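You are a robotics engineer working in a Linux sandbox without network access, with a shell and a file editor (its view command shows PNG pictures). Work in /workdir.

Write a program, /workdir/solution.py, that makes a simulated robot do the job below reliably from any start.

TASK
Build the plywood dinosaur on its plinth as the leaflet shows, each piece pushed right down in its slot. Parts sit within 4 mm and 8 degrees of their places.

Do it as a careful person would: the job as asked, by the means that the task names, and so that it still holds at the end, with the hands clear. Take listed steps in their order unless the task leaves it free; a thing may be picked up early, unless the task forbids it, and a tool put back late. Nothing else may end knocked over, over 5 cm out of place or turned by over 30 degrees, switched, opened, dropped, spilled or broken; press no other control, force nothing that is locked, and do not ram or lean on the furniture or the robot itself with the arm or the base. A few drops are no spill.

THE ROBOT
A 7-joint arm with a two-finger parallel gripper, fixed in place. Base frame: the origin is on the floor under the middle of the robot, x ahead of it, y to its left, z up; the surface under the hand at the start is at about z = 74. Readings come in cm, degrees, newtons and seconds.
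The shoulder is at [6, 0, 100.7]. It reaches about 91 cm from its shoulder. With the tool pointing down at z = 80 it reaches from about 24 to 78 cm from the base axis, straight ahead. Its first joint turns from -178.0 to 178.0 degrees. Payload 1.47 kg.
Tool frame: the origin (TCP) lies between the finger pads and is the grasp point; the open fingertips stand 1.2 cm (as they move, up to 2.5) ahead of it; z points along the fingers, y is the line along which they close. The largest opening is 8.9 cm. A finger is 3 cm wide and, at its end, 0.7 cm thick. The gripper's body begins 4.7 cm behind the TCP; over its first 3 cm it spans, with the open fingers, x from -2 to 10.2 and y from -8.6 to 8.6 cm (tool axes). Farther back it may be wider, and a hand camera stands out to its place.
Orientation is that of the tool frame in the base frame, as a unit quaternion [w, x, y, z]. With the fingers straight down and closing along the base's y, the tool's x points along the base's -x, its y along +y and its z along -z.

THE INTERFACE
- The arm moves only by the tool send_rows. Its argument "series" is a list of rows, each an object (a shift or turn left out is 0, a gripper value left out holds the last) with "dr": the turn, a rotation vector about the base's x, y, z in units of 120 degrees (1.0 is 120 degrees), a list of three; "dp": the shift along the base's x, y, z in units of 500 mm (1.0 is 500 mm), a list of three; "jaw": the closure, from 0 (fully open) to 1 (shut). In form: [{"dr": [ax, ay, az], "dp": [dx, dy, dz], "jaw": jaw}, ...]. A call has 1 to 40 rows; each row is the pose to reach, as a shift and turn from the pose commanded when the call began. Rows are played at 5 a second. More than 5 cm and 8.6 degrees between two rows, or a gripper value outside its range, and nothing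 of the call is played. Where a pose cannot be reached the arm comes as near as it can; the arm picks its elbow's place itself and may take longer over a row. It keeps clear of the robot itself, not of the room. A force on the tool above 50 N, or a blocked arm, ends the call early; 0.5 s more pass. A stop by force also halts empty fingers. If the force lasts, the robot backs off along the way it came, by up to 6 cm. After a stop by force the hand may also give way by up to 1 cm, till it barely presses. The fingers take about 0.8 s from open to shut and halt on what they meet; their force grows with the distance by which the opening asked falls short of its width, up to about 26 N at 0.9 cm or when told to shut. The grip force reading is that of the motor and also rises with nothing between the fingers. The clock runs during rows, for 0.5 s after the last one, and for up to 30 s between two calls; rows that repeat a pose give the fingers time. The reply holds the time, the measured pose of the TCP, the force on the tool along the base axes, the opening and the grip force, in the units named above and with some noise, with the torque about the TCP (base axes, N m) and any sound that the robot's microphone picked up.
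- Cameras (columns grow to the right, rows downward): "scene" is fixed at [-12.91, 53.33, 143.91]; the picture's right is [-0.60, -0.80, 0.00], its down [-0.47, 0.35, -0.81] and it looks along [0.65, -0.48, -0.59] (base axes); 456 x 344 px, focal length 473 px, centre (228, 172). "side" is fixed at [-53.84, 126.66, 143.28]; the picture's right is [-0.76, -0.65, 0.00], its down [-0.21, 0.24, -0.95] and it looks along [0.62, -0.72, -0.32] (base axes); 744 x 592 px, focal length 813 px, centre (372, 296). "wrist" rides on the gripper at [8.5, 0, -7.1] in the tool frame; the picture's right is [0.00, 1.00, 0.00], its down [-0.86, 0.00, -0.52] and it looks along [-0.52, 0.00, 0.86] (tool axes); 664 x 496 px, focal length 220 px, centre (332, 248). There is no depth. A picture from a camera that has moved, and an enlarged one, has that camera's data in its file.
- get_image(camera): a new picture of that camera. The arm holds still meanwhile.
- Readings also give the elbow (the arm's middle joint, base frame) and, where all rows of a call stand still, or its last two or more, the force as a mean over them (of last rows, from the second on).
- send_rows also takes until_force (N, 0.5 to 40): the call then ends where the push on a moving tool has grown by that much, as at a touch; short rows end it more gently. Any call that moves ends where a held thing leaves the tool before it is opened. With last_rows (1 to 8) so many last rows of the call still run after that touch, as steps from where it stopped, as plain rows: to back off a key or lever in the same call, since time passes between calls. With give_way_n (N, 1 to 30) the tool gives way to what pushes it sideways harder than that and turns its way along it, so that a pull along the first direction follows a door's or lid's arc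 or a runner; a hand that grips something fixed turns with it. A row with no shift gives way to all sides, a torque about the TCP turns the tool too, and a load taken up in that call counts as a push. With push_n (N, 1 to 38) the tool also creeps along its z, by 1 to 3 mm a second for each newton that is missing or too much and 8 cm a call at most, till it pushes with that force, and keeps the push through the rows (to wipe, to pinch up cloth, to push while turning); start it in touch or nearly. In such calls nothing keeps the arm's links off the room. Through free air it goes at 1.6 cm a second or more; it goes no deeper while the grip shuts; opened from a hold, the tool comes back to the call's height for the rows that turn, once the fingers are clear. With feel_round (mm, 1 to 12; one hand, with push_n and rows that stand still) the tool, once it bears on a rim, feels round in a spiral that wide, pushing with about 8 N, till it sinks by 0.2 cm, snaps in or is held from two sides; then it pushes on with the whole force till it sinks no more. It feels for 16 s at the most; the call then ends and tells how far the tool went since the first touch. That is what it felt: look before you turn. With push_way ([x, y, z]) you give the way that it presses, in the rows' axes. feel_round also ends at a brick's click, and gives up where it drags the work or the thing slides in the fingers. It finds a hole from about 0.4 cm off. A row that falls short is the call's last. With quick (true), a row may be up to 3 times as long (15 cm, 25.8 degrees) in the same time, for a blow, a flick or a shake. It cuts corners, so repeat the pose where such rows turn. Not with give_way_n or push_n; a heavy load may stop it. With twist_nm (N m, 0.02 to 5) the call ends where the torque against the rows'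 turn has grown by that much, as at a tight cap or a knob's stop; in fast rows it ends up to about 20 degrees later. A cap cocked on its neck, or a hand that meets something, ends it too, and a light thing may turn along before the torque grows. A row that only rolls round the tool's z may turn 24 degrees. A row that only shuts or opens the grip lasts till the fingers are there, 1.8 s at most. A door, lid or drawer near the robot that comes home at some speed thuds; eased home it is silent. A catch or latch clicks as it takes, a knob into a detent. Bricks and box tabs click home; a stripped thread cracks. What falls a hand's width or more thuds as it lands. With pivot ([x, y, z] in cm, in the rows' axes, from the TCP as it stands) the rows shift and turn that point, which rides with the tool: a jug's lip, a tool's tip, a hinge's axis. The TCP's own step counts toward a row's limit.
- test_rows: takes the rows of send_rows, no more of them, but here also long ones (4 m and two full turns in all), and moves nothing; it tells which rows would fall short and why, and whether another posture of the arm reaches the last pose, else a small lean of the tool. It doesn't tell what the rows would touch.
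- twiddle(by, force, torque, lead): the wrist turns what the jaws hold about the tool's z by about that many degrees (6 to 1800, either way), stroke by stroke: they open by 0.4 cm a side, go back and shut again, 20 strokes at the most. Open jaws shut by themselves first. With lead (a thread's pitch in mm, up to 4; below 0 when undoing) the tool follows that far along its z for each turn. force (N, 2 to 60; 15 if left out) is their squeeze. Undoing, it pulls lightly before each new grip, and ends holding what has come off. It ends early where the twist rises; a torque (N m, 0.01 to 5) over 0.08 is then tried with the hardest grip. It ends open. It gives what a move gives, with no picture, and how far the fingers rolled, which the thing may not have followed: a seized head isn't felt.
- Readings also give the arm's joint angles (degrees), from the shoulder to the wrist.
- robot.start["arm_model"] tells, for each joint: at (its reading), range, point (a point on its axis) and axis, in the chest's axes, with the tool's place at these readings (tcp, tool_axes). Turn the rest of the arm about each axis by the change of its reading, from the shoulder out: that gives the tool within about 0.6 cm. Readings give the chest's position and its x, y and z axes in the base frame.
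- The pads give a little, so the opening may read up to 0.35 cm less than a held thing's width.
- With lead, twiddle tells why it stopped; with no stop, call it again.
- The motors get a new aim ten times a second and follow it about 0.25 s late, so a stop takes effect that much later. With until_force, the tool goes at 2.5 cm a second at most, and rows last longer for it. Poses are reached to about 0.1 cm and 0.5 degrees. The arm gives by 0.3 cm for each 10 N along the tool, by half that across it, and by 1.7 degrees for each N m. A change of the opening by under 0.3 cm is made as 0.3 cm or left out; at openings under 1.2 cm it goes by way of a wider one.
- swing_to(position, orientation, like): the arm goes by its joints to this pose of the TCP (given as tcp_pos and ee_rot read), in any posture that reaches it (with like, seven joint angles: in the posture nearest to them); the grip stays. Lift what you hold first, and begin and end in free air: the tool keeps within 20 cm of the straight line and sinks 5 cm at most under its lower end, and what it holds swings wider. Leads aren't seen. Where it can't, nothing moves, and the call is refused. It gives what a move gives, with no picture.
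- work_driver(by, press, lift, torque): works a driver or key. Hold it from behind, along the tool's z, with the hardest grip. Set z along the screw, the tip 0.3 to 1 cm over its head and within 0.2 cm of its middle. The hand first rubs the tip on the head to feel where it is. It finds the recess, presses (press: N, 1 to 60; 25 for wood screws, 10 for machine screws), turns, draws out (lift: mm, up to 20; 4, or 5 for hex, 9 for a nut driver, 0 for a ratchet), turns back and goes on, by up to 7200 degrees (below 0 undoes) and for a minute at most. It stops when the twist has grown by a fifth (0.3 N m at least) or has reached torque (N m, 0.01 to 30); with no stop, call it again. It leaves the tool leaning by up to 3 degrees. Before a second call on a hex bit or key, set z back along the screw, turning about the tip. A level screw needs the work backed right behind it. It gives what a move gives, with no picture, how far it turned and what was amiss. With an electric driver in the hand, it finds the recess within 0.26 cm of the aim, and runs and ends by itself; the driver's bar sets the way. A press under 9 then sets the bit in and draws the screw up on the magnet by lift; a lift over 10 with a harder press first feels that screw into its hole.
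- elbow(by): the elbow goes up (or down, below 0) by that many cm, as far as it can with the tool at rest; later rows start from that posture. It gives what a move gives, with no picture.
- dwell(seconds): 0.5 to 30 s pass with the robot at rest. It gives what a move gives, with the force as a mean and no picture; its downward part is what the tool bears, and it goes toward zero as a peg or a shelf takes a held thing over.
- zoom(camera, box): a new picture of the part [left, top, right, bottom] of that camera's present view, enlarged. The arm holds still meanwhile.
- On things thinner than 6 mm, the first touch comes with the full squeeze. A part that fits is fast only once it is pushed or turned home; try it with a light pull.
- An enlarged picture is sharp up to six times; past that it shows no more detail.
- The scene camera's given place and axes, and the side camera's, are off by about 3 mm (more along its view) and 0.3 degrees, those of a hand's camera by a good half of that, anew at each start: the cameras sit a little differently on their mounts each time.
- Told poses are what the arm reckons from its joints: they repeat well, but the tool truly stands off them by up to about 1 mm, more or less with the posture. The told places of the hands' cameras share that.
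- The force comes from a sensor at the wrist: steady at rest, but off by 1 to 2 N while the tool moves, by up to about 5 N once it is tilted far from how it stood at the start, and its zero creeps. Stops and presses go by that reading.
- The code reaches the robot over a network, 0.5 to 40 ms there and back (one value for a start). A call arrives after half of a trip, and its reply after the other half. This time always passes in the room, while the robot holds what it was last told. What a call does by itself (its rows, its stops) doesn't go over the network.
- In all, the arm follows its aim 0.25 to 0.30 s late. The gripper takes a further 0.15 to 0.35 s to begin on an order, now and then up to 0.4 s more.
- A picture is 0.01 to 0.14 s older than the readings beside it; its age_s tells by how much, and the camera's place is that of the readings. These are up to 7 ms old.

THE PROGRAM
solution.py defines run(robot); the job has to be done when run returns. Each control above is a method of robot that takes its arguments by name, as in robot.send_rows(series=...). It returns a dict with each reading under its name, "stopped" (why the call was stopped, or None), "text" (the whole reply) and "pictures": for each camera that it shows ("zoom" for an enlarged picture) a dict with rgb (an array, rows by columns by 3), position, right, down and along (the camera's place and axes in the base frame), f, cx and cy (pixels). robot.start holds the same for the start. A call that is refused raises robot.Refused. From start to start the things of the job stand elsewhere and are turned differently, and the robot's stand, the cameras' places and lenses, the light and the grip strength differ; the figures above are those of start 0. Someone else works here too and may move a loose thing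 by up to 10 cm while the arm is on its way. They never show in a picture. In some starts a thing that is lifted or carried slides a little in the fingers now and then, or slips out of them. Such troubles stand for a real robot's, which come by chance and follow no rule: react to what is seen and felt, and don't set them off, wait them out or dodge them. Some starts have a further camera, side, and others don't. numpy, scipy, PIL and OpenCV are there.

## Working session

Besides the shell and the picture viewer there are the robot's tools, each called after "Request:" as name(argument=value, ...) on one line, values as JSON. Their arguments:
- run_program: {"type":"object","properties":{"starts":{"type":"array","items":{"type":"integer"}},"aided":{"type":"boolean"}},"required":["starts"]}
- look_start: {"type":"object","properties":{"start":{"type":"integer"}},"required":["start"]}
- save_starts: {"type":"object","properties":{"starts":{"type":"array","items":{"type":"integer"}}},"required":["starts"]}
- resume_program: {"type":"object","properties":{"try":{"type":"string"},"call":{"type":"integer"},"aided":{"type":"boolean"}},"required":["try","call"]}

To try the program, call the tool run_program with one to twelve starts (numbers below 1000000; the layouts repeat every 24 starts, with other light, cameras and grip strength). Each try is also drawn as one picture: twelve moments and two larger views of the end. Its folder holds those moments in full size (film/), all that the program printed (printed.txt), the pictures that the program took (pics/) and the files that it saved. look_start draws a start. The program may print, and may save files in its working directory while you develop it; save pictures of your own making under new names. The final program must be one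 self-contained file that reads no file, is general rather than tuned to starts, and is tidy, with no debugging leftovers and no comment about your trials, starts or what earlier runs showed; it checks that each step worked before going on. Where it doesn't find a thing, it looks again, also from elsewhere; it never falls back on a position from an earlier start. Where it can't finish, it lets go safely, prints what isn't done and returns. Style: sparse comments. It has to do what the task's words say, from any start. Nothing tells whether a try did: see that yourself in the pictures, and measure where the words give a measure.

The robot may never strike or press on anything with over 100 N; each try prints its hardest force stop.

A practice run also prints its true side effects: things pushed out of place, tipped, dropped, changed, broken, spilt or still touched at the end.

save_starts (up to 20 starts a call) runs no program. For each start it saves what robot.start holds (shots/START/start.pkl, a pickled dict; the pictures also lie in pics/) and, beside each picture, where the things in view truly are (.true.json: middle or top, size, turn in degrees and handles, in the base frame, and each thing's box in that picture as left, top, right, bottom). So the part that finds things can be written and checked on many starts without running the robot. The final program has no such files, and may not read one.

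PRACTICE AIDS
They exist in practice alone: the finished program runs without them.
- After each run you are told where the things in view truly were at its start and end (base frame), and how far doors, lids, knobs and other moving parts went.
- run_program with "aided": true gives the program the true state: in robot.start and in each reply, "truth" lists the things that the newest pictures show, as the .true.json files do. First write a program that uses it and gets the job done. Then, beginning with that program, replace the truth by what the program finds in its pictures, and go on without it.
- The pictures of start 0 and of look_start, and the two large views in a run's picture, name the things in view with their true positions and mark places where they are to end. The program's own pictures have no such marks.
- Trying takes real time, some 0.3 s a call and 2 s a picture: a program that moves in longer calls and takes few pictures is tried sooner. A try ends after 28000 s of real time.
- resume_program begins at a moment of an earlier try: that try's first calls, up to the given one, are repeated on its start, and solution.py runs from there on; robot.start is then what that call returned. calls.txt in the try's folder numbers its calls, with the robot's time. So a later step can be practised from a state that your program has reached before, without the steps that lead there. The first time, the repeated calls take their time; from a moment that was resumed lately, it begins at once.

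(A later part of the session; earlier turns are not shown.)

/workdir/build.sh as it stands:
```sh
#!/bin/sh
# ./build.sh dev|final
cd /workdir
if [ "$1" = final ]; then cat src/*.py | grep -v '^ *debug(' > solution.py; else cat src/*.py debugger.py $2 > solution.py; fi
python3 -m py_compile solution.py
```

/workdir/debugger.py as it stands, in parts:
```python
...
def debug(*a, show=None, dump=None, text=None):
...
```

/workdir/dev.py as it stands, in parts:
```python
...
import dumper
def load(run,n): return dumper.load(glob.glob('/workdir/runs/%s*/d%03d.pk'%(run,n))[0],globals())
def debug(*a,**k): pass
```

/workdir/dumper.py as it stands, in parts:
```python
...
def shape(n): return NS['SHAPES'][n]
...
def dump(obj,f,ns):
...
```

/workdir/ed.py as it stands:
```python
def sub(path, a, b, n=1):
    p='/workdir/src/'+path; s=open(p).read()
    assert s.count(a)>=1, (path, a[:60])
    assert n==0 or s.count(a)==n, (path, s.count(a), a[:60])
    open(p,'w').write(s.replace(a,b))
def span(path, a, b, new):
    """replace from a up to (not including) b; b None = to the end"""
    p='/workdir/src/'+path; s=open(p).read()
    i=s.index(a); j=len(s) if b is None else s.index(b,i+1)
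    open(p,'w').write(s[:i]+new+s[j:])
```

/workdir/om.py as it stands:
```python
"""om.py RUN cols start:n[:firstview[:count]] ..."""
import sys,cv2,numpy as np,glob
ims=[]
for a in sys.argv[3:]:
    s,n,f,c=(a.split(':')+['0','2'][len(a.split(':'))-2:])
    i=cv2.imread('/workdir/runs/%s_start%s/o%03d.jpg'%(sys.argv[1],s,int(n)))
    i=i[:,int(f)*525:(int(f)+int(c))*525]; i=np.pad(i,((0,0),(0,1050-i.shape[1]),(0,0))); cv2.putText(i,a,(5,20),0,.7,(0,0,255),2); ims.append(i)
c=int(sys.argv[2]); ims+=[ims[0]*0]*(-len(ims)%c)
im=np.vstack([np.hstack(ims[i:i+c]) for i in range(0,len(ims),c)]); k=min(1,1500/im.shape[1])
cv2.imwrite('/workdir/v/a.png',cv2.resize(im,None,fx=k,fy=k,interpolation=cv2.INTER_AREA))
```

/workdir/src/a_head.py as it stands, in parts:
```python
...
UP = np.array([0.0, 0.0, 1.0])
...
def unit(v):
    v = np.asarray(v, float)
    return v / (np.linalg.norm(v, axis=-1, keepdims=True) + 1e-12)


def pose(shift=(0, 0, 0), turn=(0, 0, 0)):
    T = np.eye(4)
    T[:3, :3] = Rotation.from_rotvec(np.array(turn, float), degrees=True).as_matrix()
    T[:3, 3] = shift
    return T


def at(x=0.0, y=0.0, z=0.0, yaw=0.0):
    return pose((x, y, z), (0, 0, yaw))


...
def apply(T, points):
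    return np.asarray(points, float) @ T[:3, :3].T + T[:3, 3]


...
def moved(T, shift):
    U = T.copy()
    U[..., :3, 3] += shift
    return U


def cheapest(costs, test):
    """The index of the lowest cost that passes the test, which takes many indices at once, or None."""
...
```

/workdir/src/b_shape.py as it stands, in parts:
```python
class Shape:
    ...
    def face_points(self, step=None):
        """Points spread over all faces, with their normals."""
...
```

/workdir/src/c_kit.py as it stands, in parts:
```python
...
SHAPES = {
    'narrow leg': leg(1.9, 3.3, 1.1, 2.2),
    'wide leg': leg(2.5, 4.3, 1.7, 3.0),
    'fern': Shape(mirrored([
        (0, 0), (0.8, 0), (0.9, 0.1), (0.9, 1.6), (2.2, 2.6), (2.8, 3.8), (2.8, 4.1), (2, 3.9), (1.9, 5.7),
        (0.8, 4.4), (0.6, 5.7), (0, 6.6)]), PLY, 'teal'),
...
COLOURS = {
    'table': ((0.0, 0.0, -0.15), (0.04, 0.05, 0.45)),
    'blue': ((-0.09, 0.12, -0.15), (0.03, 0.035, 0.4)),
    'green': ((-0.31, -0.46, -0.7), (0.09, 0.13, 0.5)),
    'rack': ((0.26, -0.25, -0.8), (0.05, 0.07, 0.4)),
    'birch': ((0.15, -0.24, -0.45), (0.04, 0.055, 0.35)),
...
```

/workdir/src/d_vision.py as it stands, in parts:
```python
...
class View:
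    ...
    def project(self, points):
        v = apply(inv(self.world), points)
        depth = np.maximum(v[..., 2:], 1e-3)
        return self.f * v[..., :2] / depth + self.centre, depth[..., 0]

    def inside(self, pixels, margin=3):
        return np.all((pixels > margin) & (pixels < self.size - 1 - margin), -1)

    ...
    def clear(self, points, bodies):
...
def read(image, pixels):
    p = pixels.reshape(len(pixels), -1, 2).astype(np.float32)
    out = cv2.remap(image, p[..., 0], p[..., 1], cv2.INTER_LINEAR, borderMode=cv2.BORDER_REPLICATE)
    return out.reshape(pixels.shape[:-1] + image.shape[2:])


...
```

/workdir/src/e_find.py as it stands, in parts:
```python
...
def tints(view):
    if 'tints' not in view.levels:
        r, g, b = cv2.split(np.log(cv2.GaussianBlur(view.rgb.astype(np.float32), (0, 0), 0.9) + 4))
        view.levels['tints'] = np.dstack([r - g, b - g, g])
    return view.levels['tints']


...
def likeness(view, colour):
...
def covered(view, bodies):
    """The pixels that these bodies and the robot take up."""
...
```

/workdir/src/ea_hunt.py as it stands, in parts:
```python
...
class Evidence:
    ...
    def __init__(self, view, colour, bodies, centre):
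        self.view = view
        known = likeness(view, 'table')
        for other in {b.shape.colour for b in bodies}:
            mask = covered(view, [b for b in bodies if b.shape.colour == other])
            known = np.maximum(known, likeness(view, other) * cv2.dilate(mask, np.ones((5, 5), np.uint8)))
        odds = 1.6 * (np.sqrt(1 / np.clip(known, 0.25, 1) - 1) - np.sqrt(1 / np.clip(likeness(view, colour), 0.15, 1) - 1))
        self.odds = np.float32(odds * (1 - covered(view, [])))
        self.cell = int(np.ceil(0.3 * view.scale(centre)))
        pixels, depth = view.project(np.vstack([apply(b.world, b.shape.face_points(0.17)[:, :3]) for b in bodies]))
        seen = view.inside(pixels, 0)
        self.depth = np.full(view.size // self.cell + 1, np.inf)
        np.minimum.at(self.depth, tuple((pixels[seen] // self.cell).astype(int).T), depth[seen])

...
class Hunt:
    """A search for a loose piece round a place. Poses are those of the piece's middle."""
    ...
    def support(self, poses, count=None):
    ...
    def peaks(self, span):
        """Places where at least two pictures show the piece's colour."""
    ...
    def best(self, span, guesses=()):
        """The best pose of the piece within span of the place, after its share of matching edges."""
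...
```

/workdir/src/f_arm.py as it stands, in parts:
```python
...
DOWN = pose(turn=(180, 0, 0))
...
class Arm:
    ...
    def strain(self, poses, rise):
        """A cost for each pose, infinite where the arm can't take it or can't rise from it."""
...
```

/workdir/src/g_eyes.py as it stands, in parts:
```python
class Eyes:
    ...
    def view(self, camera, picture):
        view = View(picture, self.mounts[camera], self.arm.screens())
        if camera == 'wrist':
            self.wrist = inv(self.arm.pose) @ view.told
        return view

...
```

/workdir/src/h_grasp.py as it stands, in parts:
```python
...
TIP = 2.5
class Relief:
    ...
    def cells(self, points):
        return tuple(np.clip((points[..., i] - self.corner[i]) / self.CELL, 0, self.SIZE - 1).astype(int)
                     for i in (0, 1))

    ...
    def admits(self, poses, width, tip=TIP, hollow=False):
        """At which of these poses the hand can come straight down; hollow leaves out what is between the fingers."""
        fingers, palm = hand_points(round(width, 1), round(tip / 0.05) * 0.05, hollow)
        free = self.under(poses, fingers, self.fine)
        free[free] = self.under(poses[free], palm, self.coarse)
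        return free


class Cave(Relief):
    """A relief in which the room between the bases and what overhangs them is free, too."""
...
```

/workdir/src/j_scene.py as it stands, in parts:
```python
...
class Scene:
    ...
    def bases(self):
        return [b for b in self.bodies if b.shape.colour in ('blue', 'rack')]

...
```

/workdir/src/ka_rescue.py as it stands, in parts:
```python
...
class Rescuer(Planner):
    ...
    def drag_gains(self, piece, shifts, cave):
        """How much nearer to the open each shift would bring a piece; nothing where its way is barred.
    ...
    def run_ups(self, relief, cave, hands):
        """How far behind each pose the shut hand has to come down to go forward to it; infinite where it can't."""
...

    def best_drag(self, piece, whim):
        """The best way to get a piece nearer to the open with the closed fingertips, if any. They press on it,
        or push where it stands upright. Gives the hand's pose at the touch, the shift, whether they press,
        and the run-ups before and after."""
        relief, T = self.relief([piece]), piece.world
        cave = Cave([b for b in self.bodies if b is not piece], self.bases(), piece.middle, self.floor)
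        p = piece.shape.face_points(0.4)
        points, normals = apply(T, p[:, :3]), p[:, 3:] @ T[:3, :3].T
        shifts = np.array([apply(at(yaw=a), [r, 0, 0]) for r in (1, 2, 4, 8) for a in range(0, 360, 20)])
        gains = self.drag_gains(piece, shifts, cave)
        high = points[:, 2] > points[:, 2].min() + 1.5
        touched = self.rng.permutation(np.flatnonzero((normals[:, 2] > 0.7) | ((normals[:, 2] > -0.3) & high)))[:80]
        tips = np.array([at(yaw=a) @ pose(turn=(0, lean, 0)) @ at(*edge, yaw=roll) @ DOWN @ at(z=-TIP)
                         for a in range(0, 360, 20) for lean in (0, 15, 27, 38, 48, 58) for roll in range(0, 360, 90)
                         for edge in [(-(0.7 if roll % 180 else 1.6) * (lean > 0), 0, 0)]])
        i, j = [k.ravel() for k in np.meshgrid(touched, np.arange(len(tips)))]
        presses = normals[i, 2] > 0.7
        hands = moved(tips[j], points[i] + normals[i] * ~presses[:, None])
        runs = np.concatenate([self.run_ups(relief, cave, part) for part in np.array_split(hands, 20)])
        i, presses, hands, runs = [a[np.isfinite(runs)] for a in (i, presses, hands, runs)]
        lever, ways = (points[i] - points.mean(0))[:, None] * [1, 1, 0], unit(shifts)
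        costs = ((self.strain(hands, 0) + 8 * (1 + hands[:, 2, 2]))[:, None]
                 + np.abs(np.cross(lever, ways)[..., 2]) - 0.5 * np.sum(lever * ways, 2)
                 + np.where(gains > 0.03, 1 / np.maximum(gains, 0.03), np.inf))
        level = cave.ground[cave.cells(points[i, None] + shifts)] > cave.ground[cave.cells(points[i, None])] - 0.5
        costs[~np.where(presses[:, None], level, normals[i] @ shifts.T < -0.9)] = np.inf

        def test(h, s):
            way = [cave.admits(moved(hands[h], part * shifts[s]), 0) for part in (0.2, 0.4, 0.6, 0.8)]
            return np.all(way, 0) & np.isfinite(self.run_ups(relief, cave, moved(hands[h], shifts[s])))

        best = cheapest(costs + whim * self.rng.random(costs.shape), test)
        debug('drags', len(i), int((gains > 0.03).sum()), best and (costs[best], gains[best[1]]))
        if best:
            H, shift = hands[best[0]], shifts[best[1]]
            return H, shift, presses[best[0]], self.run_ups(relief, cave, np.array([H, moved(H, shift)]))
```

View /workdir/v/a.png

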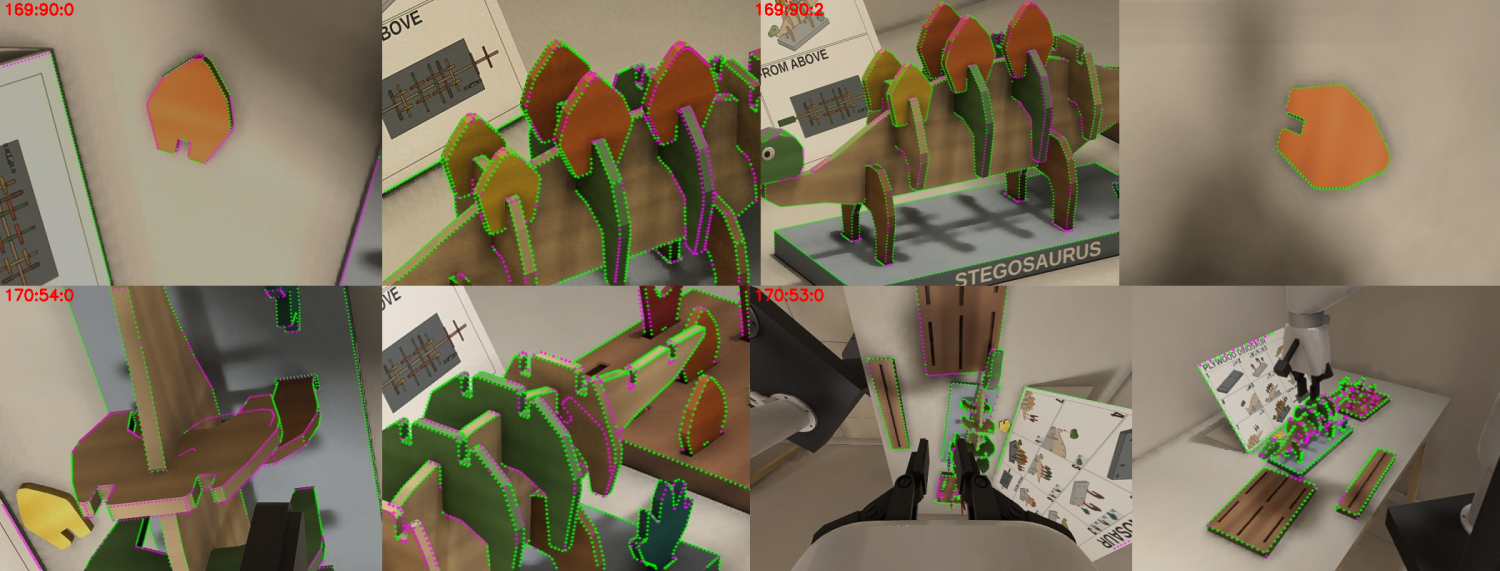

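```bash
cd /workdir && cat src/e_find.py | sed -n 1,60p; cat > t36.py <<'E'
from dev import *
for run,n,close in (('045_start169',90,1),('045_start169',89,0),('045_start170',53,0),('045_start170',73,0)):
    job,views,piece,near=load(run,n)
    for b in job.bodies: b.shape=SHAPES[b.name]
    sh=SHAPES[piece.name]; size=np.linalg.norm(sh.high-sh.low)
    h=Hunt(views,sh,job.bodies,near,job.floor)
    print(run,n,near,[p for p in h.peaks(size/4+4 if close else 26)])
    tr=np.array([57.8,48.2,74.4]) if '169' in run else np.array([54.2,45.5,74.4])
    g=tr+np.array([[x,y,0.2] for x in (-.5,0,.5) for y in (-.5,0,.5)])
    for e,v in zip(h.evidence,views):
        p,d=v.project(g); p=p[v.inside(p,0)].astype(int)
        print('  ',v.mount.name,e.at(g), likeness(v,sh.colour)[p[:,1],p[:,0]].mean() if len(p) else None, v.rgb[p[:,1],p[:,0]].mean(0) if len(p) else None)
E
python3 t36.py
```

```text
# ---------------------------------------------------------------- finding things by their colours

def tints(view):
    if 'tints' not in view.levels:
        r, g, b = cv2.split(np.log(cv2.GaussianBlur(view.rgb.astype(np.float32), (0, 0), 0.9) + 4))
        view.levels['tints'] = np.dstack([r - g, b - g, g])
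    return view.levels['tints']


def table_tint(views, points):
    found = []
    for view in views:
        pixels = view.project(points)[0]
        found.append(read(tints(view), pixels)[view.inside(pixels) & view.clear(points, [])])
    return np.median(np.vstack(found), 0)


def likeness(view, colour):
    if colour == 'print' and colour not in view.levels:
        grey = tints(view)[..., 2]
        busy = cv2.GaussianBlur(np.minimum(np.abs(grey - cv2.GaussianBlur(grey, (0, 0), 3)), 0.1), (0, 0), view.f / 50)
        view.levels[colour] = np.clip(busy / 0.035, 0, 1)
    if colour not in view.levels:
        mean, spread = np.array(COLOURS[colour], np.float32)
        miss = np.sum(((tints(view) - np.float32(view.mount.white) - mean) / spread) ** 2, 2)
        view.levels[colour] = 1 / (1 + (miss / 6) ** 2)
    return view.levels[colour]


def covered(view, bodies):
    """The pixels that these bodies and the robot take up."""
    mask = np.zeros(view.rgb.shape[:2], np.uint8)
    for shape, T in view.screens + [(b.shape, b.world) for b in bodies]:
        o = shape.outline
        a, b = [apply(T, np.c_[o[:, 0], np.full(len(o), y), o[:, 1]]) for y in (shape.low[1], shape.high[1])]
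        for face in [a, b, *np.stack([a, np.roll(a, 1, 0), np.roll(b, 1, 0), b], 1)]:
            pixels, depth = view.project(face)
            if depth.min() > 1:
                cv2.fillPoly(mask, [np.round(pixels).astype(np.int32)], 1)
    return cv2.dilate(mask, np.ones((3, 3), np.uint8)).astype(np.float32)


def colour_match(views, bodies, others):
    """How far the faces that should be in view have the bodies' colours."""
    found = total = 0
    for view, body in itertools.product(views, bodies):
        p, T = body.shape.face_points(), body.world
        facing = np.sum(p[:, 3:] * unit(apply(inv(T), view.world[:3, 3]) - p[:, :3]), 1)
        points = apply(T, p[:, :3] + 0.03 * p[:, 3:])
        pixels = view.project(points)[0]
        weight = np.maximum(facing, 0) * view.inside(pixels) * view.clear(points, others)
        found += weight @ read(likeness(view, body.shape.colour), pixels)
        total += weight.sum()
    return found / (total + 2)


def sightings(views, root, bodies, others, centre, span, cell, facing=None):
    """The likeliest poses of a group that stands on the table, by sliding its colours over the pictures."""
    level = root.world
    level[:2, 3] = 0
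045_start169 90 [56.17 48.52 76.54] [array([57.91, 47.26, 74.45]), array([60.91, 50.26, 74.45]), array([53.91, 45.76, 74.45])]
   wrist [-0.31 -1.04 -1.04  0.28 -0.99 -1.04  0.19 -0.6  -1.04] 0.17117664 [254.56 163.22  78.  ]
   scene [0. 0. 0. 0. 0. 0. 0. 0. 0.] 0.9669025 [134.22  67.    25.89]
   side [-0. -0. -0. -0. -0. -0. -0. -0. -0.] 0.04171367 [132.33 103.78  65.78]
   wrist [ 0.59  0.26  0.63  0.48  0.22 -0.15  0.48  0.33 -0.38] 0.2987815 [254.56 147.33  77.78]
   wrist [ 0.06 -0.68 -0.17  0.6  -0.01 -0.46  0.69  0.46 -0.34] 0.25885785 [254.67 153.22  73.  ]
045_start169 89 [ 43.22  44.46 101.94] [array([58.82, 48.06, 74.45]), array([57.22, 52.06, 74.45]), array([54.82, 46.46, 74.45])]
   wrist [0. 0. 0. 0. 0. 0. 0. 0. 0.] 0.40119684 [249.22 139.78  68.44]
   scene [0. 0. 0. 0. 0. 0. 0. 0. 0.] 0.960342 [109.78  56.    21.33]
   side [-0. -0. -0. -0. -0. -0. -0. -0. -0.] 0.043047704 [112.    87.56  56.56]
   wrist [-0.69 -1.04 -0.73 -0.12 -0.57 -1.01  0.18 -0.07 -0.78] 0.18977433 [254.78 158.    83.22]
   wrist [-0.21 -0.93 -0.65  0.21 -0.29 -0.73  0.39 -0.06 -0.65] 0.22353752 [254.78 155.89  75.33]
045_start170 53 [39.86 39.65 98.48] [array([49.86, 28.85, 85.51]), array([46.66, 29.65, 76.71]), array([39.46, 39.25, 83.91])]
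   wrist [-1.04 -0.56 -0.08 -0.26 -0.37 -0.19  0.44  0.58  0.64] 0.23038405 [252.56 220.11  91.67]
   scene [ 0.32  0.48  1.24  0.67  0.77 -1.74  1.07 -1.67 -1.69] 0.42329848 [241.22 201.78  76.  ]
   side [-0. -0. -0. -0. -0. -0. -0. -0. -0.] 0.49247658 [122.    87.56  33.78]
   wrist [-1.04 -1.04 -0.7  -1.04 -1.04 -0.85  0.04  0.24 -0.09] 0.17976093 [246.11 217.56 101.22]
   wrist [-1.04 -1.04 -0.34 -0.97 -0.98 -0.78  0.01  0.06 -0.11] 0.19211902 [252.78 222.89  97.11]
045_start170 73 [42.39 41.98 98.62] [array([48.39, 29.58, 87.11]), array([41.99, 41.58, 83.91]), array([50.79, 27.18, 86.31])]
   wrist [ 0.35  0.28 -0.47  0.29 -0.17 -0.38  0.1  -0.58 -0.12] 0.24610032 [240.56 208.44  86.33]
   scene [-0.17  0.8   1.7   0.21  0.55 -2.17  0.54 -2.31 -2.52] 0.33066338 [249.22 213.33  85.44]
   side [-0. -0. -0. -0. -0. -0. -0. -0. -0.] 0.5613438 [98.89 69.   22.44]
   wrist [-1.04 -1.04 -1.04 -1.04 -1.04 -1.04 -1.04 -1.04 -1.04] 0.06582395 [254.78 242.33 120.44]
   wrist [-0.72 -0.81 -1.04 -0.56 -1.04 -1.04 -0.82 -1.04 -1.04] 0.14215559 [243.22 219.22 100.67]
```

```bash
cd /workdir && grep -n -A14 "^COLOURS" src/c_kit.py; cat > t37.py <<'E'
"""tints of found pieces, by slope"""
from dev import *
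import re,os
rows=[]
for d in sorted(glob.glob('runs/04[35]*')+glob.glob('runs/03[78]*')):
    L=open(d+'/log.txt',errors='ignore').read().split('\n')
    for i,l in enumerate(L):
        if 'rescue' not in l and 'FOUND' not in l: continue
        if 'FOUND' not in l: continue
        v=[float(x) for x in re.findall(r'-?\d+\.\d*',l)]
        if v[0]<.7 or abs(v[6])<.8: continue
        n=int(re.findall(r'\[(\d+)\]\s*$',l)[0])
        try: job,views,piece,near=dumper.load(d+'/d%03d.pk'%n,globals())
        except Exception as e: continue
        for b in job.bodies: b.shape=SHAPES[b.name]
        c=np.array(v[1:4]); g=c+np.array([[x,y,0.3] for x in (-.4,0,.4) for y in (-.4,0,.4)])
        for w in views:
            p,dd=w.project(g); ok=w.inside(p,0)&w.clear(g,job.bodies)
            if ok.sum()<9: continue
            p=p.astype(int); t=np.median(tints(w)[p[:,1],p[:,0]],0)-w.mount.white
            rows.append((SHAPES[piece.name].colour,w.mount.name,t,np.median(w.rgb[p[:,1],p[:,0]],0),np.median(likeness(w,SHAPES[piece.name].colour)[p[:,1],p[:,0]]),np.array(w.mount.white),os.path.basename(d),n))
pickle.dump(rows,open('v/tints.pk','wb'))
for col in sorted({r[0] for r in rows}):
    R=[r for r in rows if r[0]==col]; t=np.array([r[2] for r in R]); clip=np.array([r[3].max()>248 for r in R]); lk=np.array([r[4] for r in R])
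    print(col,len(R),COLOURS[col])
    for m in (clip,~clip):
        if m.any(): print('   ',m.sum(),np.quantile(t[m],[.05,.5,.95],axis=0).T.round(2).tolist(),np.quantile(lk[m],[.1,.5]))
E
time python3 t37.py
```

```text
84:COLOURS = {
85-    'table': ((0.0, 0.0, -0.15), (0.04, 0.05, 0.45)),
86-    'blue': ((-0.09, 0.12, -0.15), (0.03, 0.035, 0.4)),
87-    'green': ((-0.31, -0.46, -0.7), (0.09, 0.13, 0.5)),
88-    'rack': ((0.26, -0.25, -0.8), (0.05, 0.07, 0.4)),
89-    'birch': ((0.15, -0.24, -0.45), (0.04, 0.055, 0.35)),
90-    'leg': ((0.35, -0.42, -0.95), (0.055, 0.09, 0.45)),
91-    'yellow': ((0.22, -0.87, -0.65), (0.06, 0.25, 0.5)),
92-    'orange': ((0.6, -0.62, -1.05), (0.1, 0.18, 0.5)),
93-    'red': ((0.72, -0.09, -1.45), (0.2, 0.09, 0.55)),
94-    'teal': ((-0.56, -0.02, -1.0), (0.18, 0.07, 0.55)),
95-}
96-
97-
98-def finger_tip(width):
birch 20 ((0.15, -0.24, -0.45), (0.04, 0.055, 0.35))
    3 [[-0.02, 0.01, 0.02], [-0.16, -0.16, -0.1], [0.38, 0.39, 0.58]] [0.05 0.05]
    17 [[0.04, 0.11, 0.17], [-0.27, -0.19, -0.13], [-0.6, 0.17, 0.41]] [0.11 0.56]
green 60 ((-0.31, -0.46, -0.7), (0.09, 0.13, 0.5))
    60 [[-0.36, -0.32, -0.06], [-0.51, -0.41, -0.11], [-1.28, -0.37, 0.19]] [0.14 0.8 ]
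leg 15 ((0.35, -0.42, -0.95), (0.055, 0.09, 0.45))
    15 [[-0.09, -0.04, 0.22], [-0.22, 0.04, 0.13], [-1.41, -0.4, 0.32]] [0.   0.01]
orange 44 ((0.6, -0.62, -1.05), (0.1, 0.18, 0.5))
    7 [[0.4, 0.48, 0.5], [-0.6, -0.55, -0.5], [-0.13, -0.1, -0.01]] [0.38 0.58]
    37 [[0.43, 0.55, 0.6], [-0.73, -0.61, -0.48], [-0.78, -0.29, 0.05]] [0.42 0.82]
red 51 ((0.72, -0.09, -1.45), (0.2, 0.09, 0.55))
    51 [[0.78, 0.86, 0.96], [-0.06, -0.02, 0.0], [-1.22, -0.75, -0.4]] [0.68 0.84]
teal 18 ((-0.56, -0.02, -1.0), (0.18, 0.07, 0.55))
    18 [[-0.84, -0.71, -0.68], [-0.03, -0.01, 0.02], [-0.76, -0.36, -0.05]] [0.65 0.83]
yellow 126 ((0.22, -0.87, -0.65), (0.06, 0.25, 0.5))
    29 [[-0.03, 0.0, 0.13], [-1.02, -0.84, -0.73], [0.22, 0.35, 0.39]] [0.07 0.1 ]
    97 [[0.08, 0.15, 0.19], [-1.11, -0.96, -0.74], [-0.29, 0.18, 0.64]] [0.27 0.65]
real	0m7.848s
user	0m7.745s
sys	0m0.260s
```

```bash
cd /workdir && cat > e1.py <<'E'
from ed import *
span('e_find.py','def likeness(view, colour):','def covered(','''def likeness(view, colour, lit=False):
    """How like a colour each pixel is; lit allows for a face that is turned to the light and overexposed."""
    key = colour, lit
    if colour == 'print' and key not in view.levels:
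        grey = tints(view)[..., 2]
        busy = cv2.GaussianBlur(np.minimum(np.abs(grey - cv2.GaussianBlur(grey, (0, 0), 3)), 0.1), (0, 0), view.f / 50)
        view.levels[key] = np.clip(busy / 0.035, 0, 1)
    if key not in view.levels:
        mean, spread = np.array(COLOURS[colour], np.float32)
        miss = tints(view) - np.float32(view.mount.white) - mean
        if lit:
            miss[..., 0] *= (miss[..., 0] > 0) | (view.rgb[..., 0] < 245)
            miss[..., 2] -= np.clip(miss[..., 2], 0, 0.8)
        view.levels[key] = 1 / (1 + (np.sum((miss / spread) ** 2, 2) / 6) ** 2)
    return view.levels[key]


''')
sub('ea_hunt.py','''            known = np.maximum(known, likeness(view, other) * cv2.dilate(mask, np.ones((5, 5), np.uint8)))
        odds = 1.6 * (np.sqrt(1 / np.clip(known, 0.25, 1) - 1) - np.sqrt(1 / np.clip(likeness(view, colour), 0.15, 1) - 1))
''','''            known = np.maximum(known, likeness(view, other, True) * cv2.dilate(mask, np.ones((5, 5), np.uint8)))
        sought = likeness(view, colour, True)
        odds = 1.6 * (np.sqrt(1 / np.clip(known, 0.25, 1) - 1) - np.sqrt(1 / np.clip(sought, 0.15, 1) - 1))
''')
E
cat ed.py; python3 e1.py && python3 t36.py
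cat > t38.py <<'E'
"""re-run hunts: t38.py part nparts glob..."""
from dev import *
import re,os,time
k=0
for d in sorted(sum([glob.glob('runs/%s*'%g) for g in sys.argv[3:]],[])):
    L=[l for l in open(d+'/log.txt',errors='ignore') if 'FOUND' in l or 'hunted' in l]
    last=None
    for l in L:
        n=int(re.findall(r'\[(\d+)\]\s*$',l)[0]); v=[float(x) for x in re.findall(r'-?\d+\.\d*',l)]
        if 'hunted' not in l: continue
        k+=1
        if k%int(sys.argv[2])!=int(sys.argv[1]): continue
        nxt=L[L.index(l)+1]; w=[float(x) for x in re.findall(r'-?\d+\.\d*',nxt)]
        try: job,views,piece,near=dumper.load(d+'/d%03d.pk'%n,globals())
        except Exception as e: continue
        for b in job.bodies: b.shape=SHAPES[b.name]
        sh=SHAPES[piece.name]; t=time.time()
        h=Hunt(views,sh,job.bodies,near,job.floor); share,T=h.best(26)
        m=apply(T,sh.middle)
        print(os.path.basename(d),n,piece.name,'was %.2f/%.2f now %.2f sup %.2f'%(v[0],w[0],share,h.support((T@at(*sh.middle))[None])[0]),m,'d_old %.1f d_new %.1f'%(np.linalg.norm(np.array(v[1:4])-w[1:4]),np.linalg.norm(m-w[1:4])),'%.0fs'%(time.time()-t),flush=True)
E
(python3 t38.py 0 2 045 043 > v/h0.txt 2>&1 &  python3 t38.py 1 2 045 043 > v/h1.txt 2>&1; wait) & sleep 400; cat v/h0.txt v/h1.txt | sort | awk '{split($0,a,"d_new "); split($0,b,"was [0-9.]*/"); if (a[2]+0>1.5 || b[2]+0<0.47) print}'; cat v/h0.txt v/h1.txt | wc -l
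```

```text
def sub(path, a, b, n=1):
    p='/workdir/src/'+path; s=open(p).read()
    assert s.count(a)>=1, (path, a[:60])
    assert n==0 or s.count(a)==n, (path, s.count(a), a[:60])
    open(p,'w').write(s.replace(a,b))
def span(path, a, b, new):
    """replace from a up to (not including) b; b None = to the end"""
    p='/workdir/src/'+path; s=open(p).read()
    i=s.index(a); j=len(s) if b is None else s.index(b,i+1)
    open(p,'w').write(s[:i]+new+s[j:])
045_start169 90 [56.17 48.52 76.54] [array([57.91, 48.26, 74.45]), array([54.91, 47.76, 77.45]), array([54.91, 51.26, 74.45])]
   wrist [2.58 2.45 2.42 2.61 2.52 2.35 2.59 2.55 2.38] 0.17117664 [254.56 163.22  78.  ]
   scene [0. 0. 0. 0. 0. 0. 0. 0. 0.] 0.9669025 [134.22  67.    25.89]
   side [-0. -0. -0. -0. -0. -0. -0. -0. -0.] 0.04171367 [132.33 103.78  65.78]
   wrist [2.47 2.4  2.49 2.41 2.36 2.31 2.44 2.42 2.29] 0.2987815 [254.56 147.33  77.78]
   wrist [2.57 2.47 2.54 2.62 2.57 2.52 2.63 2.63 2.54] 0.25885785 [254.67 153.22  73.  ]
045_start169 89 [ 43.22  44.46 101.94] [array([58.02, 48.06, 74.45]), array([54.82, 49.66, 76.85]), array([59.62, 52.06, 74.45])]
   wrist [0. 0. 0. 0. 0. 0. 0. 0. 0.] 0.40119684 [249.22 139.78  68.44]
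   scene [0. 0. 0. 0. 0. 0. 0. 0. 0.] 0.960342 [109.78  56.    21.33]
   side [-0. -0. -0. -0. -0. -0. -0. -0. -0.] 0.043047704 [112.    87.56  56.56]
   wrist [2.35 2.27 2.32 2.42 2.35 2.3  2.48 2.46 2.36] 0.18977433 [254.78 158.    83.22]
   wrist [2.53 2.44 2.49 2.59 2.53 2.48 2.6  2.55 2.49] 0.22353752 [254.78 155.89  75.33]
045_start170 53 [39.86 39.65 98.48] [array([53.86, 44.85, 74.31]), array([51.46, 47.25, 75.11]), array([55.46, 48.05, 74.31])]
   wrist [2.57 2.61 2.66 2.65 2.65 2.66 2.72 2.74 2.74] 0.23038405 [252.56 220.11  91.67]
   scene [ 2.69  2.7   2.06  2.72  2.73 -0.79  2.01 -0.74 -0.75] 0.42329848 [241.22 201.78  76.  ]
   side [-0. -0. -0. -0. -0. -0. -0. -0. -0.] 0.49247658 [122.    87.56  33.78]
   wrist [2.3  2.37 2.5  2.42 2.43 2.47 0.95 1.13 2.58] 0.17976093 [246.11 217.56 101.22]
   wrist [2.39 2.5  2.62 2.55 2.55 2.58 2.66 2.68 2.66] 0.19211902 [252.78 222.89  97.11]
045_start170 73 [42.39 41.98 98.62] [array([53.19, 45.58, 74.31]), array([56.39, 43.98, 74.31]), array([50.79, 43.18, 75.11])]
   wrist [1.21 1.15 0.46 1.15 0.74 0.56 0.99 2.61 0.79] 0.24610032 [240.56 208.44  86.33]
   scene [ 2.65  1.73  2.14  2.7   2.72 -0.07  2.72 -0.06 -0.1 ] 0.33066338 [249.22 213.33  85.44]
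   side [-0. -0. -0. -0. -0. -0. -0. -0. -0.] 0.5613438 [98.89 69.   22.44]
   wrist [2.37 2.32 2.24 2.36 2.22 2.29 2.3  2.25 2.37] 0.06582395 [254.78 242.33 120.44]
   wrist [ 0.23  0.14  2.43  0.38 -0.21 -1.02  0.13  2.45 -0.18] 0.14215559 [243.22 219.22 100.67]
045_start169 101 orange plate was 0.00/0.00 now 0.82 sup 0.38 [57.86 48.25 74.32] d_old 3.4 d_new 50.8 4s
045_start169 89 orange plate was 0.00/0.00 now 0.76 sup 0.39 [57.84 48.25 74.34] d_old 2.8 d_new 0.0 3s
045_start169 91 orange plate was 0.00/0.00 now 0.79 sup 0.33 [57.84 48.23 74.33] d_old 8.6 d_new 66.5 4s
045_start169 93 orange plate was 0.00/0.00 now 0.83 sup 0.45 [57.9  48.26 74.3 ] d_old 7.4 d_new 30.6 4s
045_start169 95 orange plate was 0.00/0.00 now 0.00 sup 0.00 [ 5.81  6.87 74.75] d_old 11.0 d_new 20.4 5s
045_start169 97 orange plate was 0.00/0.00 now 0.71 sup 0.19 [57.85 48.1  74.51] d_old 12.6 d_new 67.4 4s
045_start169 99 orange plate was 0.00/0.00 now 0.00 sup 0.00 [29.77 67.26 74.38] d_old 0.3 d_new 0.7 5s
045_start170 53 yellow plate was 0.00/0.14 now 0.58 sup 0.44 [54.29 45.41 74.16] d_old 0.8 d_new 20.8 5s
045_start170 55 yellow plate was 0.00/0.16 now 0.61 sup 0.14 [54.29 45.41 74.11] d_old 1.8 d_new 21.1 5s
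045_start170 57 yellow plate was 0.00/0.17 now 0.62 sup 0.37 [54.26 45.39 74.25] d_old 0.7 d_new 20.7 4s
045_start170 59 yellow plate was 0.00/0.15 now 0.00 sup 0.05 [50.88 29.14 85.49] d_old 0.6 d_new 0.8 5s
045_start170 61 yellow plate was 0.00/0.00 now 0.00 sup 0.03 [41.07 39.95 84.45] d_old 1.2 d_new 1.2 5s
045_start170 63 yellow plate was 0.00/0.00 now 0.00 sup 0.00 [47.94 30.49 82.49] d_old 13.0 d_new 5.3 6s
045_start170 65 yellow plate was 0.00/0.23 now 0.60 sup 0.34 [54.28 45.39 74.18] d_old 0.5 d_new 20.6 4s
045_start170 73 yellow plate was 0.00/0.19 now 0.51 sup 0.31 [54.2  45.23 74.69] d_old 1.2 d_new 20.3 5s
045_start170 75 yellow plate was 0.00/0.17 now 0.00 sup 0.06 [54.27 45.38 74.35] d_old 2.3 d_new 20.9 5s
045_start170 77 yellow plate was 0.00/0.14 now 0.50 sup 0.25 [54.14 45.26 74.77] d_old 1.2 d_new 20.5 5s
045_start170 79 yellow plate was 0.00/0.00 now 0.00 sup 0.03 [41.41 40.51 85.08] d_old 1.4 d_new 1.4 5s
045_start170 81 yellow plate was 0.00/0.13 now 0.00 sup 0.05 [50.76 44.77 76.07] d_old 0.6 d_new 19.0 5s
045_start170 83 yellow plate was 0.00/0.14 now 0.00 sup 0.01 [49.37 31.25 83.13] d_old 3.3 d_new 3.7 5s
045_start170 85 yellow plate was 0.00/0.15 now 0.52 sup 0.49 [54.18 45.22 74.67] d_old 1.1 d_new 20.4 5s
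045_start171 80 orange plate was 0.00/0.00 now 0.00 sup 0.00 [29.83 57.45 74.55] d_old 6.4 d_new 6.1 5s
045_start171 82 orange plate was 0.00/0.00 now 0.00 sup 0.00 [40.46 26.85 74.33] d_old 12.8 d_new 12.8 5s
045_start171 84 orange plate was 0.00/0.00 now 0.00 sup 0.00 [30.04 60.44 74.56] d_old 7.2 d_new 8.5 5s
045_start171 86 orange plate was 0.33/0.64 now 0.38 sup 0.08 [52.63 37.9  76.34] d_old 2.0 d_new 1.8 5s
95
```

```bash
cd /workdir && cat main_res.py res.sh dropper.py main_drop.py; grep -a "DRAG\|dragged\|set down\|drags\|rescue\|FOUND" runs/045_start171/log.txt | sed -n '/664\|680/,$p' | cut -c1-200 | head -24
```

```text
# ---- dev only: go on from a dump
def run(robot):
    job, piece, seat = _resume(robot, _DUMP)[:3]
    for b in job.bodies: b.shape = SHAPES[b.name]
    try:
        if not isinstance(seat, Seat):
            seat = [s for s in job.seats if not s.piece and any(b.loose for b in job.spares(s))][0]
        job.fill(seat)
    except Trouble as t: print('TROUBLE', t)
    job.stand_clear()
#!/bin/sh
# res.sh RUN_startN dumpnumber
cd /workdir; cp runs/$1/d$2.pk v/res.pk; (cat main_res.py; echo "_DUMP = '/workdir/v/res.pk'") > v/m.py; sh build.sh dev v/m.py


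# ---- dev only: drop pieces on purpose
import re as _re
_START = int(_re.search(r'start(\d+)', _os.getcwd()).group(1)) if 'start' in _os.getcwd() else 0
_rng = np.random.default_rng(_START)
_place = Job.place
_todo = set()
def _drop_on_way(job, piece, seat, turn):
    n = job.seats.index(seat)
    if n not in _todo: return _place(job, piece, seat, turn)
    _todo.discard(n)
    arm = job.arm
    goal = moved(seat.world @ at(yaw=turn) @ inv(piece.world) @ arm.pose, (seat.depth + HOVER) * UP)
    path = arm.route(goal, job.cruise(), 39 if piece.name == 'backbone' else None)
    path += arm.between(path[-1], goal, 1.5) + [goal] * 2
    k = int(_rng.integers(2, len(path) - 1)); path = path[:k + 3][-40:] if k < 38 else path[:40]
    rows = [{'dp': ((T - arm.aim)[:3, 3] / 50).tolist(), 'dr': (turn_of(T @ inv(arm.aim)) / 120).tolist()} for T in path]
    rows[min(max(k - 2, 0), 36)]['jaw'] = closure(piece.shape.thick + .8)
    arm.note(arm.robot.send_rows(series=rows)); arm.settle()
    debug('DROP at row', k, 'of', len(path))
    raise Slip
Job.place = _drop_on_way
# start // 24 % 4 picks which pieces are dropped and how far the build goes
_last, _drops = {0: (4, [0, 1, 2, 3, 4]), 1: (4, [0, 2, 3]), 2: (8, [4, 5, 6, 7, 8]), 3: (18, [9, 10, 12, 14, 17, 18])}[_START // 24 % 4]
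_todo.update(_drops)
_survey = Job.survey
def _short(self):
    _survey(self); self.seats[:] = self.seats[:_last + 1]
Job.survey = _short

_advance = Job.advance
def _skipping(self):
    try: _advance(self)
    except Trouble as t:
        empty = [s for s in self.seats if not s.piece]; ready = [s for s in empty if s.step == empty[0].step]
        debug('GAVEUP', t)
        if self.family(self.hold) or ready[0].step in (0, 1): raise
        gone = [s for s in ready if s.kind in str(t)][-1:] or ready[-1:]
        self.seats[:] = [s for s in self.seats if s not in gone and s.base not in gone]
        _todo.clear() if ready[0].step < 4 and 0 else None
Job.advance = _skipping
  680   FOUND 0.54 [38.02 48.63 75.22] [-0.48  0.19 -0.86] [121]
  680 rescue inf inf 
  680 drags 158 15 (3.9741245654888013, 0.872905833173063) 
  680 DRAG tail spikes [ 55.91  57.63  79.06 -17.63  -0.   -48.     0.  ] [-6.13 -5.14  0.  ] True 
  685   set down [ 0.02 -0.   -0.77] 
  688   dragged [-6.16 -5.15 -0.06] 
  701   FOUND 0.64 [38.66 48.58 75.07] [ 0.37 -0.25  0.89] [122]
  701 rescue inf inf 
  701 drags 66 14 (4.06839060537923, 0.9394157788098518) 
  701 DRAG tail spikes [ 55.14  57.28  78.28 -37.28   0.   -58.     0.  ] [-6.13 -5.14  0.  ] True 
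  706   set down [ 0.03 -0.01 -0.28] 
  709   dragged [-6.11 -5.13 -0.13] 
  722   FOUND 0.64 [38.69 48.55 75.04] [-0.37  0.25 -0.89] [123]
  722 rescue inf inf 
  722 drags 79 11 (4.238641017297928, 0.952195659427679) 
  722 DRAG tail spikes [ 55.94  57.17  78.23 -37.17   0.   -58.     0.  ] [-6.13 -5.14  0.  ] True 
  727   set down [ 0.    0.   -0.12] 
  730   dragged [-6.05 -5.11 -0.08] 
  752   FOUND 0.66 [38.56 48.52 75.08] [-0.38  0.25 -0.89] [124]
  752 rescue inf inf 
  752 drags 89 14 (4.138751904085824, 0.935488619458835) 
  752 DRAG tail spikes [ 55.37  57.55  78.42 -37.55   0.   -58.     0.  ] [-6.13 -5.14  0.  ] True 
  757   set down [-0.    0.03 -0.33] 
  760   dragged [-6.07 -5.17 -0.05] 
```

```bash
cd /workdir && python3 om.py 045 2 171:122:0 171:122:3 177:78:0 170:93:0 194:32:0 194:32:2
```

```text
(no output)
```

View /workdir/v/a.png

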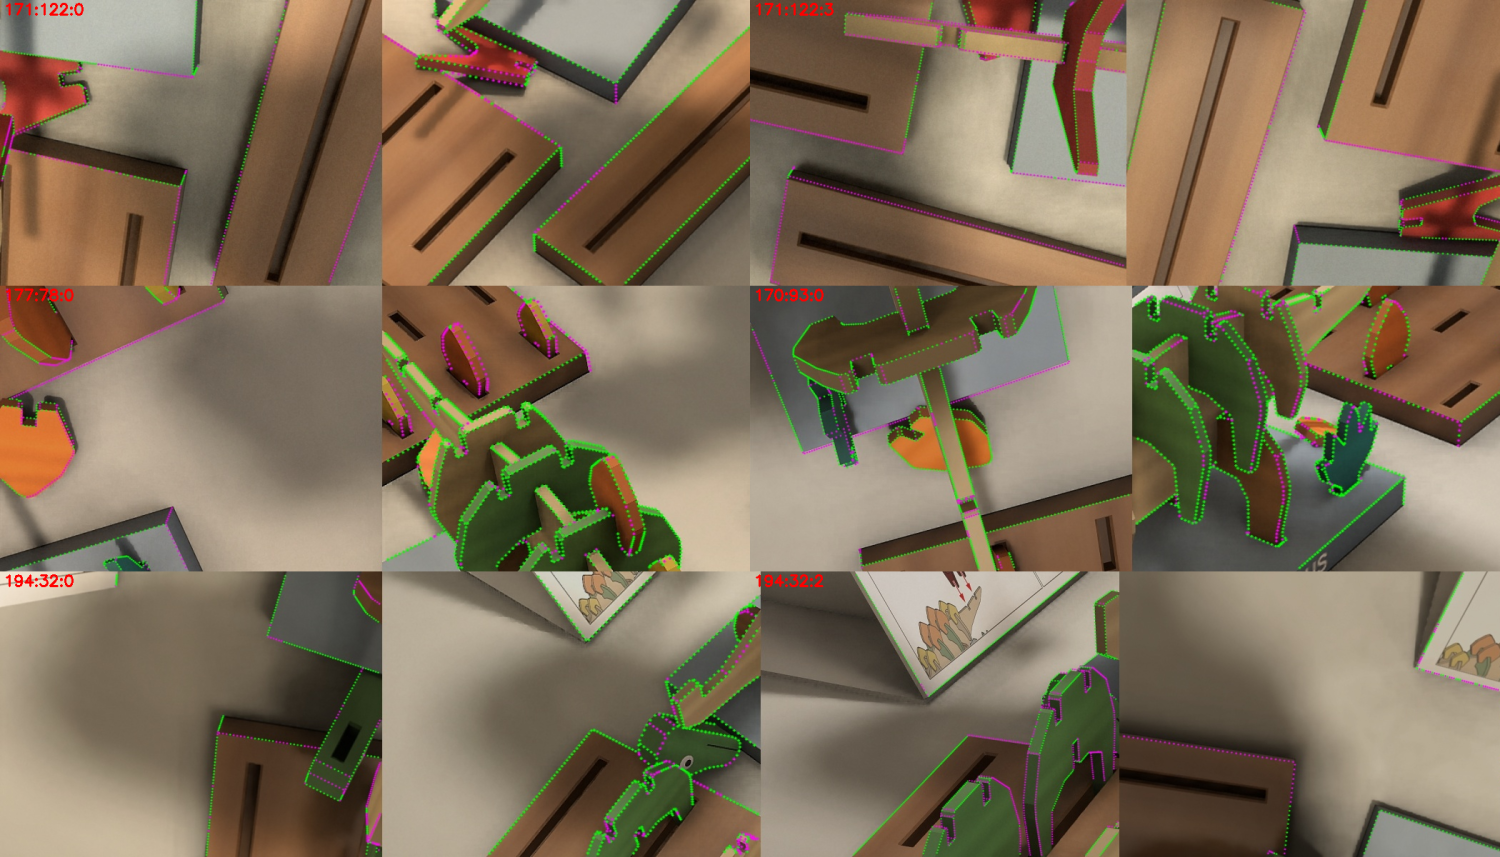

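```bash
cd /workdir && cp -r src src_old_045 && cat > e1.py <<'E'
from ed import *
span('ka_rescue.py','    def best_drag(self, piece, whim):',None,'''    def best_drag(self, piece, whim):
        """The best way to get a piece nearer to the open with the closed fingertips, if any. They press on it,
        or push where it stands high enough. Gives the hand's pose at the touch, the shift, whether they press,
        and the run-ups before and after."""
        relief, T = self.relief([piece]), piece.world
        cave = Cave([b for b in self.bodies if b is not piece], self.bases(), piece.middle, self.floor)
        p = piece.shape.face_points(0.4)
        points, normals = apply(T, p[:, :3]), p[:, 3:] @ T[:3, :3].T
        shifts = np.array([apply(at(yaw=a), [r, 0, 0]) for r in (1, 2, 4, 8) for a in range(0, 360, 20)])
        gains = self.drag_gains(piece, shifts, cave)
        heights = points[:, 2] - points[:, 2].min()
        faces = [normals[:, 2] > 0.7, (np.abs(normals[:, 2] - 0.1) < 0.5) & (heights > 0.7)]
        touched = np.concatenate([self.rng.permutation(np.flatnonzero(f))[:50] for f in faces])
        tips = np.array([at(yaw=a) @ pose(turn=(0, lean, 0)) @ at(*edge, yaw=roll) @ DOWN @ at(z=-TIP)
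                         for a in range(0, 360, 20) for lean in (0, 15, 27, 38, 48, 58) for roll in range(0, 360, 90)
                         for edge in [(-(0.7 if roll % 180 else 1.6) * (lean > 0), 0, 0)]])
        i, j = [k.ravel() for k in np.meshgrid(touched, np.arange(len(tips)))]
        presses = faces[0][i]
        hands = moved(tips[j], points[i] + (unit(normals[i] * [1, 1, 0]) - 0.3 * UP) * ~presses[:, None])
        runs = np.concatenate([self.run_ups(relief, cave, part) for part in np.array_split(hands, 20)])
        i, presses, hands, runs = [a[np.isfinite(runs)] for a in (i, presses, hands, runs)]
        # A leaning piece slides down under the fingertips, and they follow it.
        sinks = np.maximum(heights[i] - piece.shape.thick, 0) * (presses & piece.lies)
        lever, ways = (points[i] - points.mean(0))[:, None] * [1, 1, 0], unit(shifts)
        costs = ((self.strain(hands, 0) + 8 * (1 + hands[:, 2, 2]))[:, None]
                 + np.abs(np.cross(lever, ways)[..., 2]) - 0.5 * np.sum(lever * ways, 2)
                 + np.where(gains > 0.03, 1 / np.maximum(gains, 0.03), np.inf))
        costs += 10 * presses[:, None] * (np.linalg.norm(normals[i, :2], axis=1)[:, None] - normals[i] @ ways.T)
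        level = cave.ground[cave.cells(points[i, None] + shifts)] > cave.ground[cave.cells(points[i, None])] - 0.5
        costs[~np.where(presses[:, None], level, normals[i] @ shifts.T < -0.9)] = np.inf

        def test(h, s):
            whole = shifts[s] - sinks[h, None] * UP
            way = [cave.admits(moved(hands[h], part * whole), 0) for part in (0.2, 0.4, 0.6, 0.8)]
            return np.all(way, 0) & np.isfinite(self.run_ups(relief, cave, moved(hands[h], whole)))

        best = cheapest(costs + whim * self.rng.random(costs.shape), test)
        debug('drags', len(i), int((gains > 0.03).sum()), best and (costs[best], gains[best[1]]))
        if best:
            H, shift = hands[best[0]], shifts[best[1]]
            end = moved(H, shift - sinks[best[0]] * UP)
            return H, shift, presses[best[0]], self.run_ups(relief, cave, np.array([H, end]))


''')
E
python3 e1.py; grep -n -B2 -A4 "def loose" src/b_shape.py; grep -n -A4 "^def unit" src/a_head.py; cat t24.py; grep -n "abs(piece.world\[2, 1\])" src/*.py
```

```text
113-
114-    @property
115:    def loose(self):
116-        return self.parent.name == 'loose'
117-
118-    def put(self, parent, world):
119-        self.parent = parent
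17:def unit(v):
18-    v = np.asarray(v, float)
19-    return v / (np.linalg.norm(v, axis=-1, keepdims=True) + 1e-12)
20-
21-
"""plans for all fallen-piece cases"""
from dev import *
import re,os,time
src=open('t16.py').read(); exec(src[src.index('def render'):src.index("if __name__")])
def fresh(job):
    for b in job.bodies: b.shape=SHAPES[b.name]
    job.rng=np.random.default_rng(0); return job
def collect():
    import t11
    out=[]
    argv=sys.argv
    for k in range(len(t11.C)+4):
        job,piece,seat,m,_=t11.setup(k)
        if m>.35: dumper.dump((job,piece,seat),'v/cases/old%02d.pk'%k,vars(t11))
def dumps(pat):
    for d in sorted(glob.glob('runs/%s*'%pat)):
        seen=[]
        for f in sorted(glob.glob(d+'/d*.pk')):
            t=dumper.load(f,globals()); job=t[0]
            for b in job.bodies:
                if b.parent is not None and b.loose and all(np.linalg.norm(b.middle-m)>.7 for m in seen):
                    seen.append(b.middle); seat=[s for s in job.seats if s.piece is None and s.kind==b.name]
                    if seat and not job.family(job.hold): dumper.dump((fresh(job),b,seat[0]),'v/cases/%s_%s_%s_%d.pk'%(d[5:8],d.split('start')[1],f[-6:-3],len(seen)),globals())
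def case(n):
    job,piece,seat=dumper.load('v/cases/%s.pk'%n,globals()); return fresh(job),piece,seat
def plan(job,piece,seat):
    costs,turns=job.seatable(piece,seat)
    c,sc,i=job.best_scoop(piece,costs)
    b=job.best_berth(piece,costs,0) if c>5 and piece.shape.thick<1 else (np.inf,)
    if b[0]+3<c: return 'C%.0f'%b[0]
    if sc: return 'S%.0f'%c
    c,sc,_=job.best_scoop(piece,np.array([0 if p.far>TIP+1.8 else np.inf for p in pinches(piece.shape)]))
    home=job.tipping(piece,sc.pinch.G) if sc else None
    carry=job.best_clearing(piece,0) if home is None or abs(piece.world[2,1])>.7 else None
    return ('STAND' if carry[2][2,2]>.9 else 'BRING') if carry else 'TIP' if home is not None else 'NOTIP' if sc else 'STUCK'
if __name__=='__main__':
    names=sys.argv[1:] or [os.path.basename(f)[:-3] for f in sorted(glob.glob('v/cases/*.pk'))]
    res={}
    for n in names:
        t=time.time(); job,piece,seat=case(n); r=res[n]=plan(job,piece,seat); t=time.time()-t
        if r[1:].isdigit() and t<12: continue
        print(n,piece.name,r,'t%.0f'%t,flush=True)
    print(len(res),sum(r[0]=='S' and r[1:].isdigit() for r in res.values()),sum(r[0]=='C' for r in res.values()))
    pickle.dump(res,open('v/plans.pk','wb'))
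src/j_scene.py:252:        flat = abs(piece.world[2, 1]) > 0.9999
src/ka_rescue.py:180:        gains = np.maximum(gains, 0.05 * (abs(piece.world[2, 1]) < 0.5))
src/l_job.py:361:        carry = self.best_clearing(piece, whim) if home is None or abs(piece.world[2, 1]) > 0.7 else None
```

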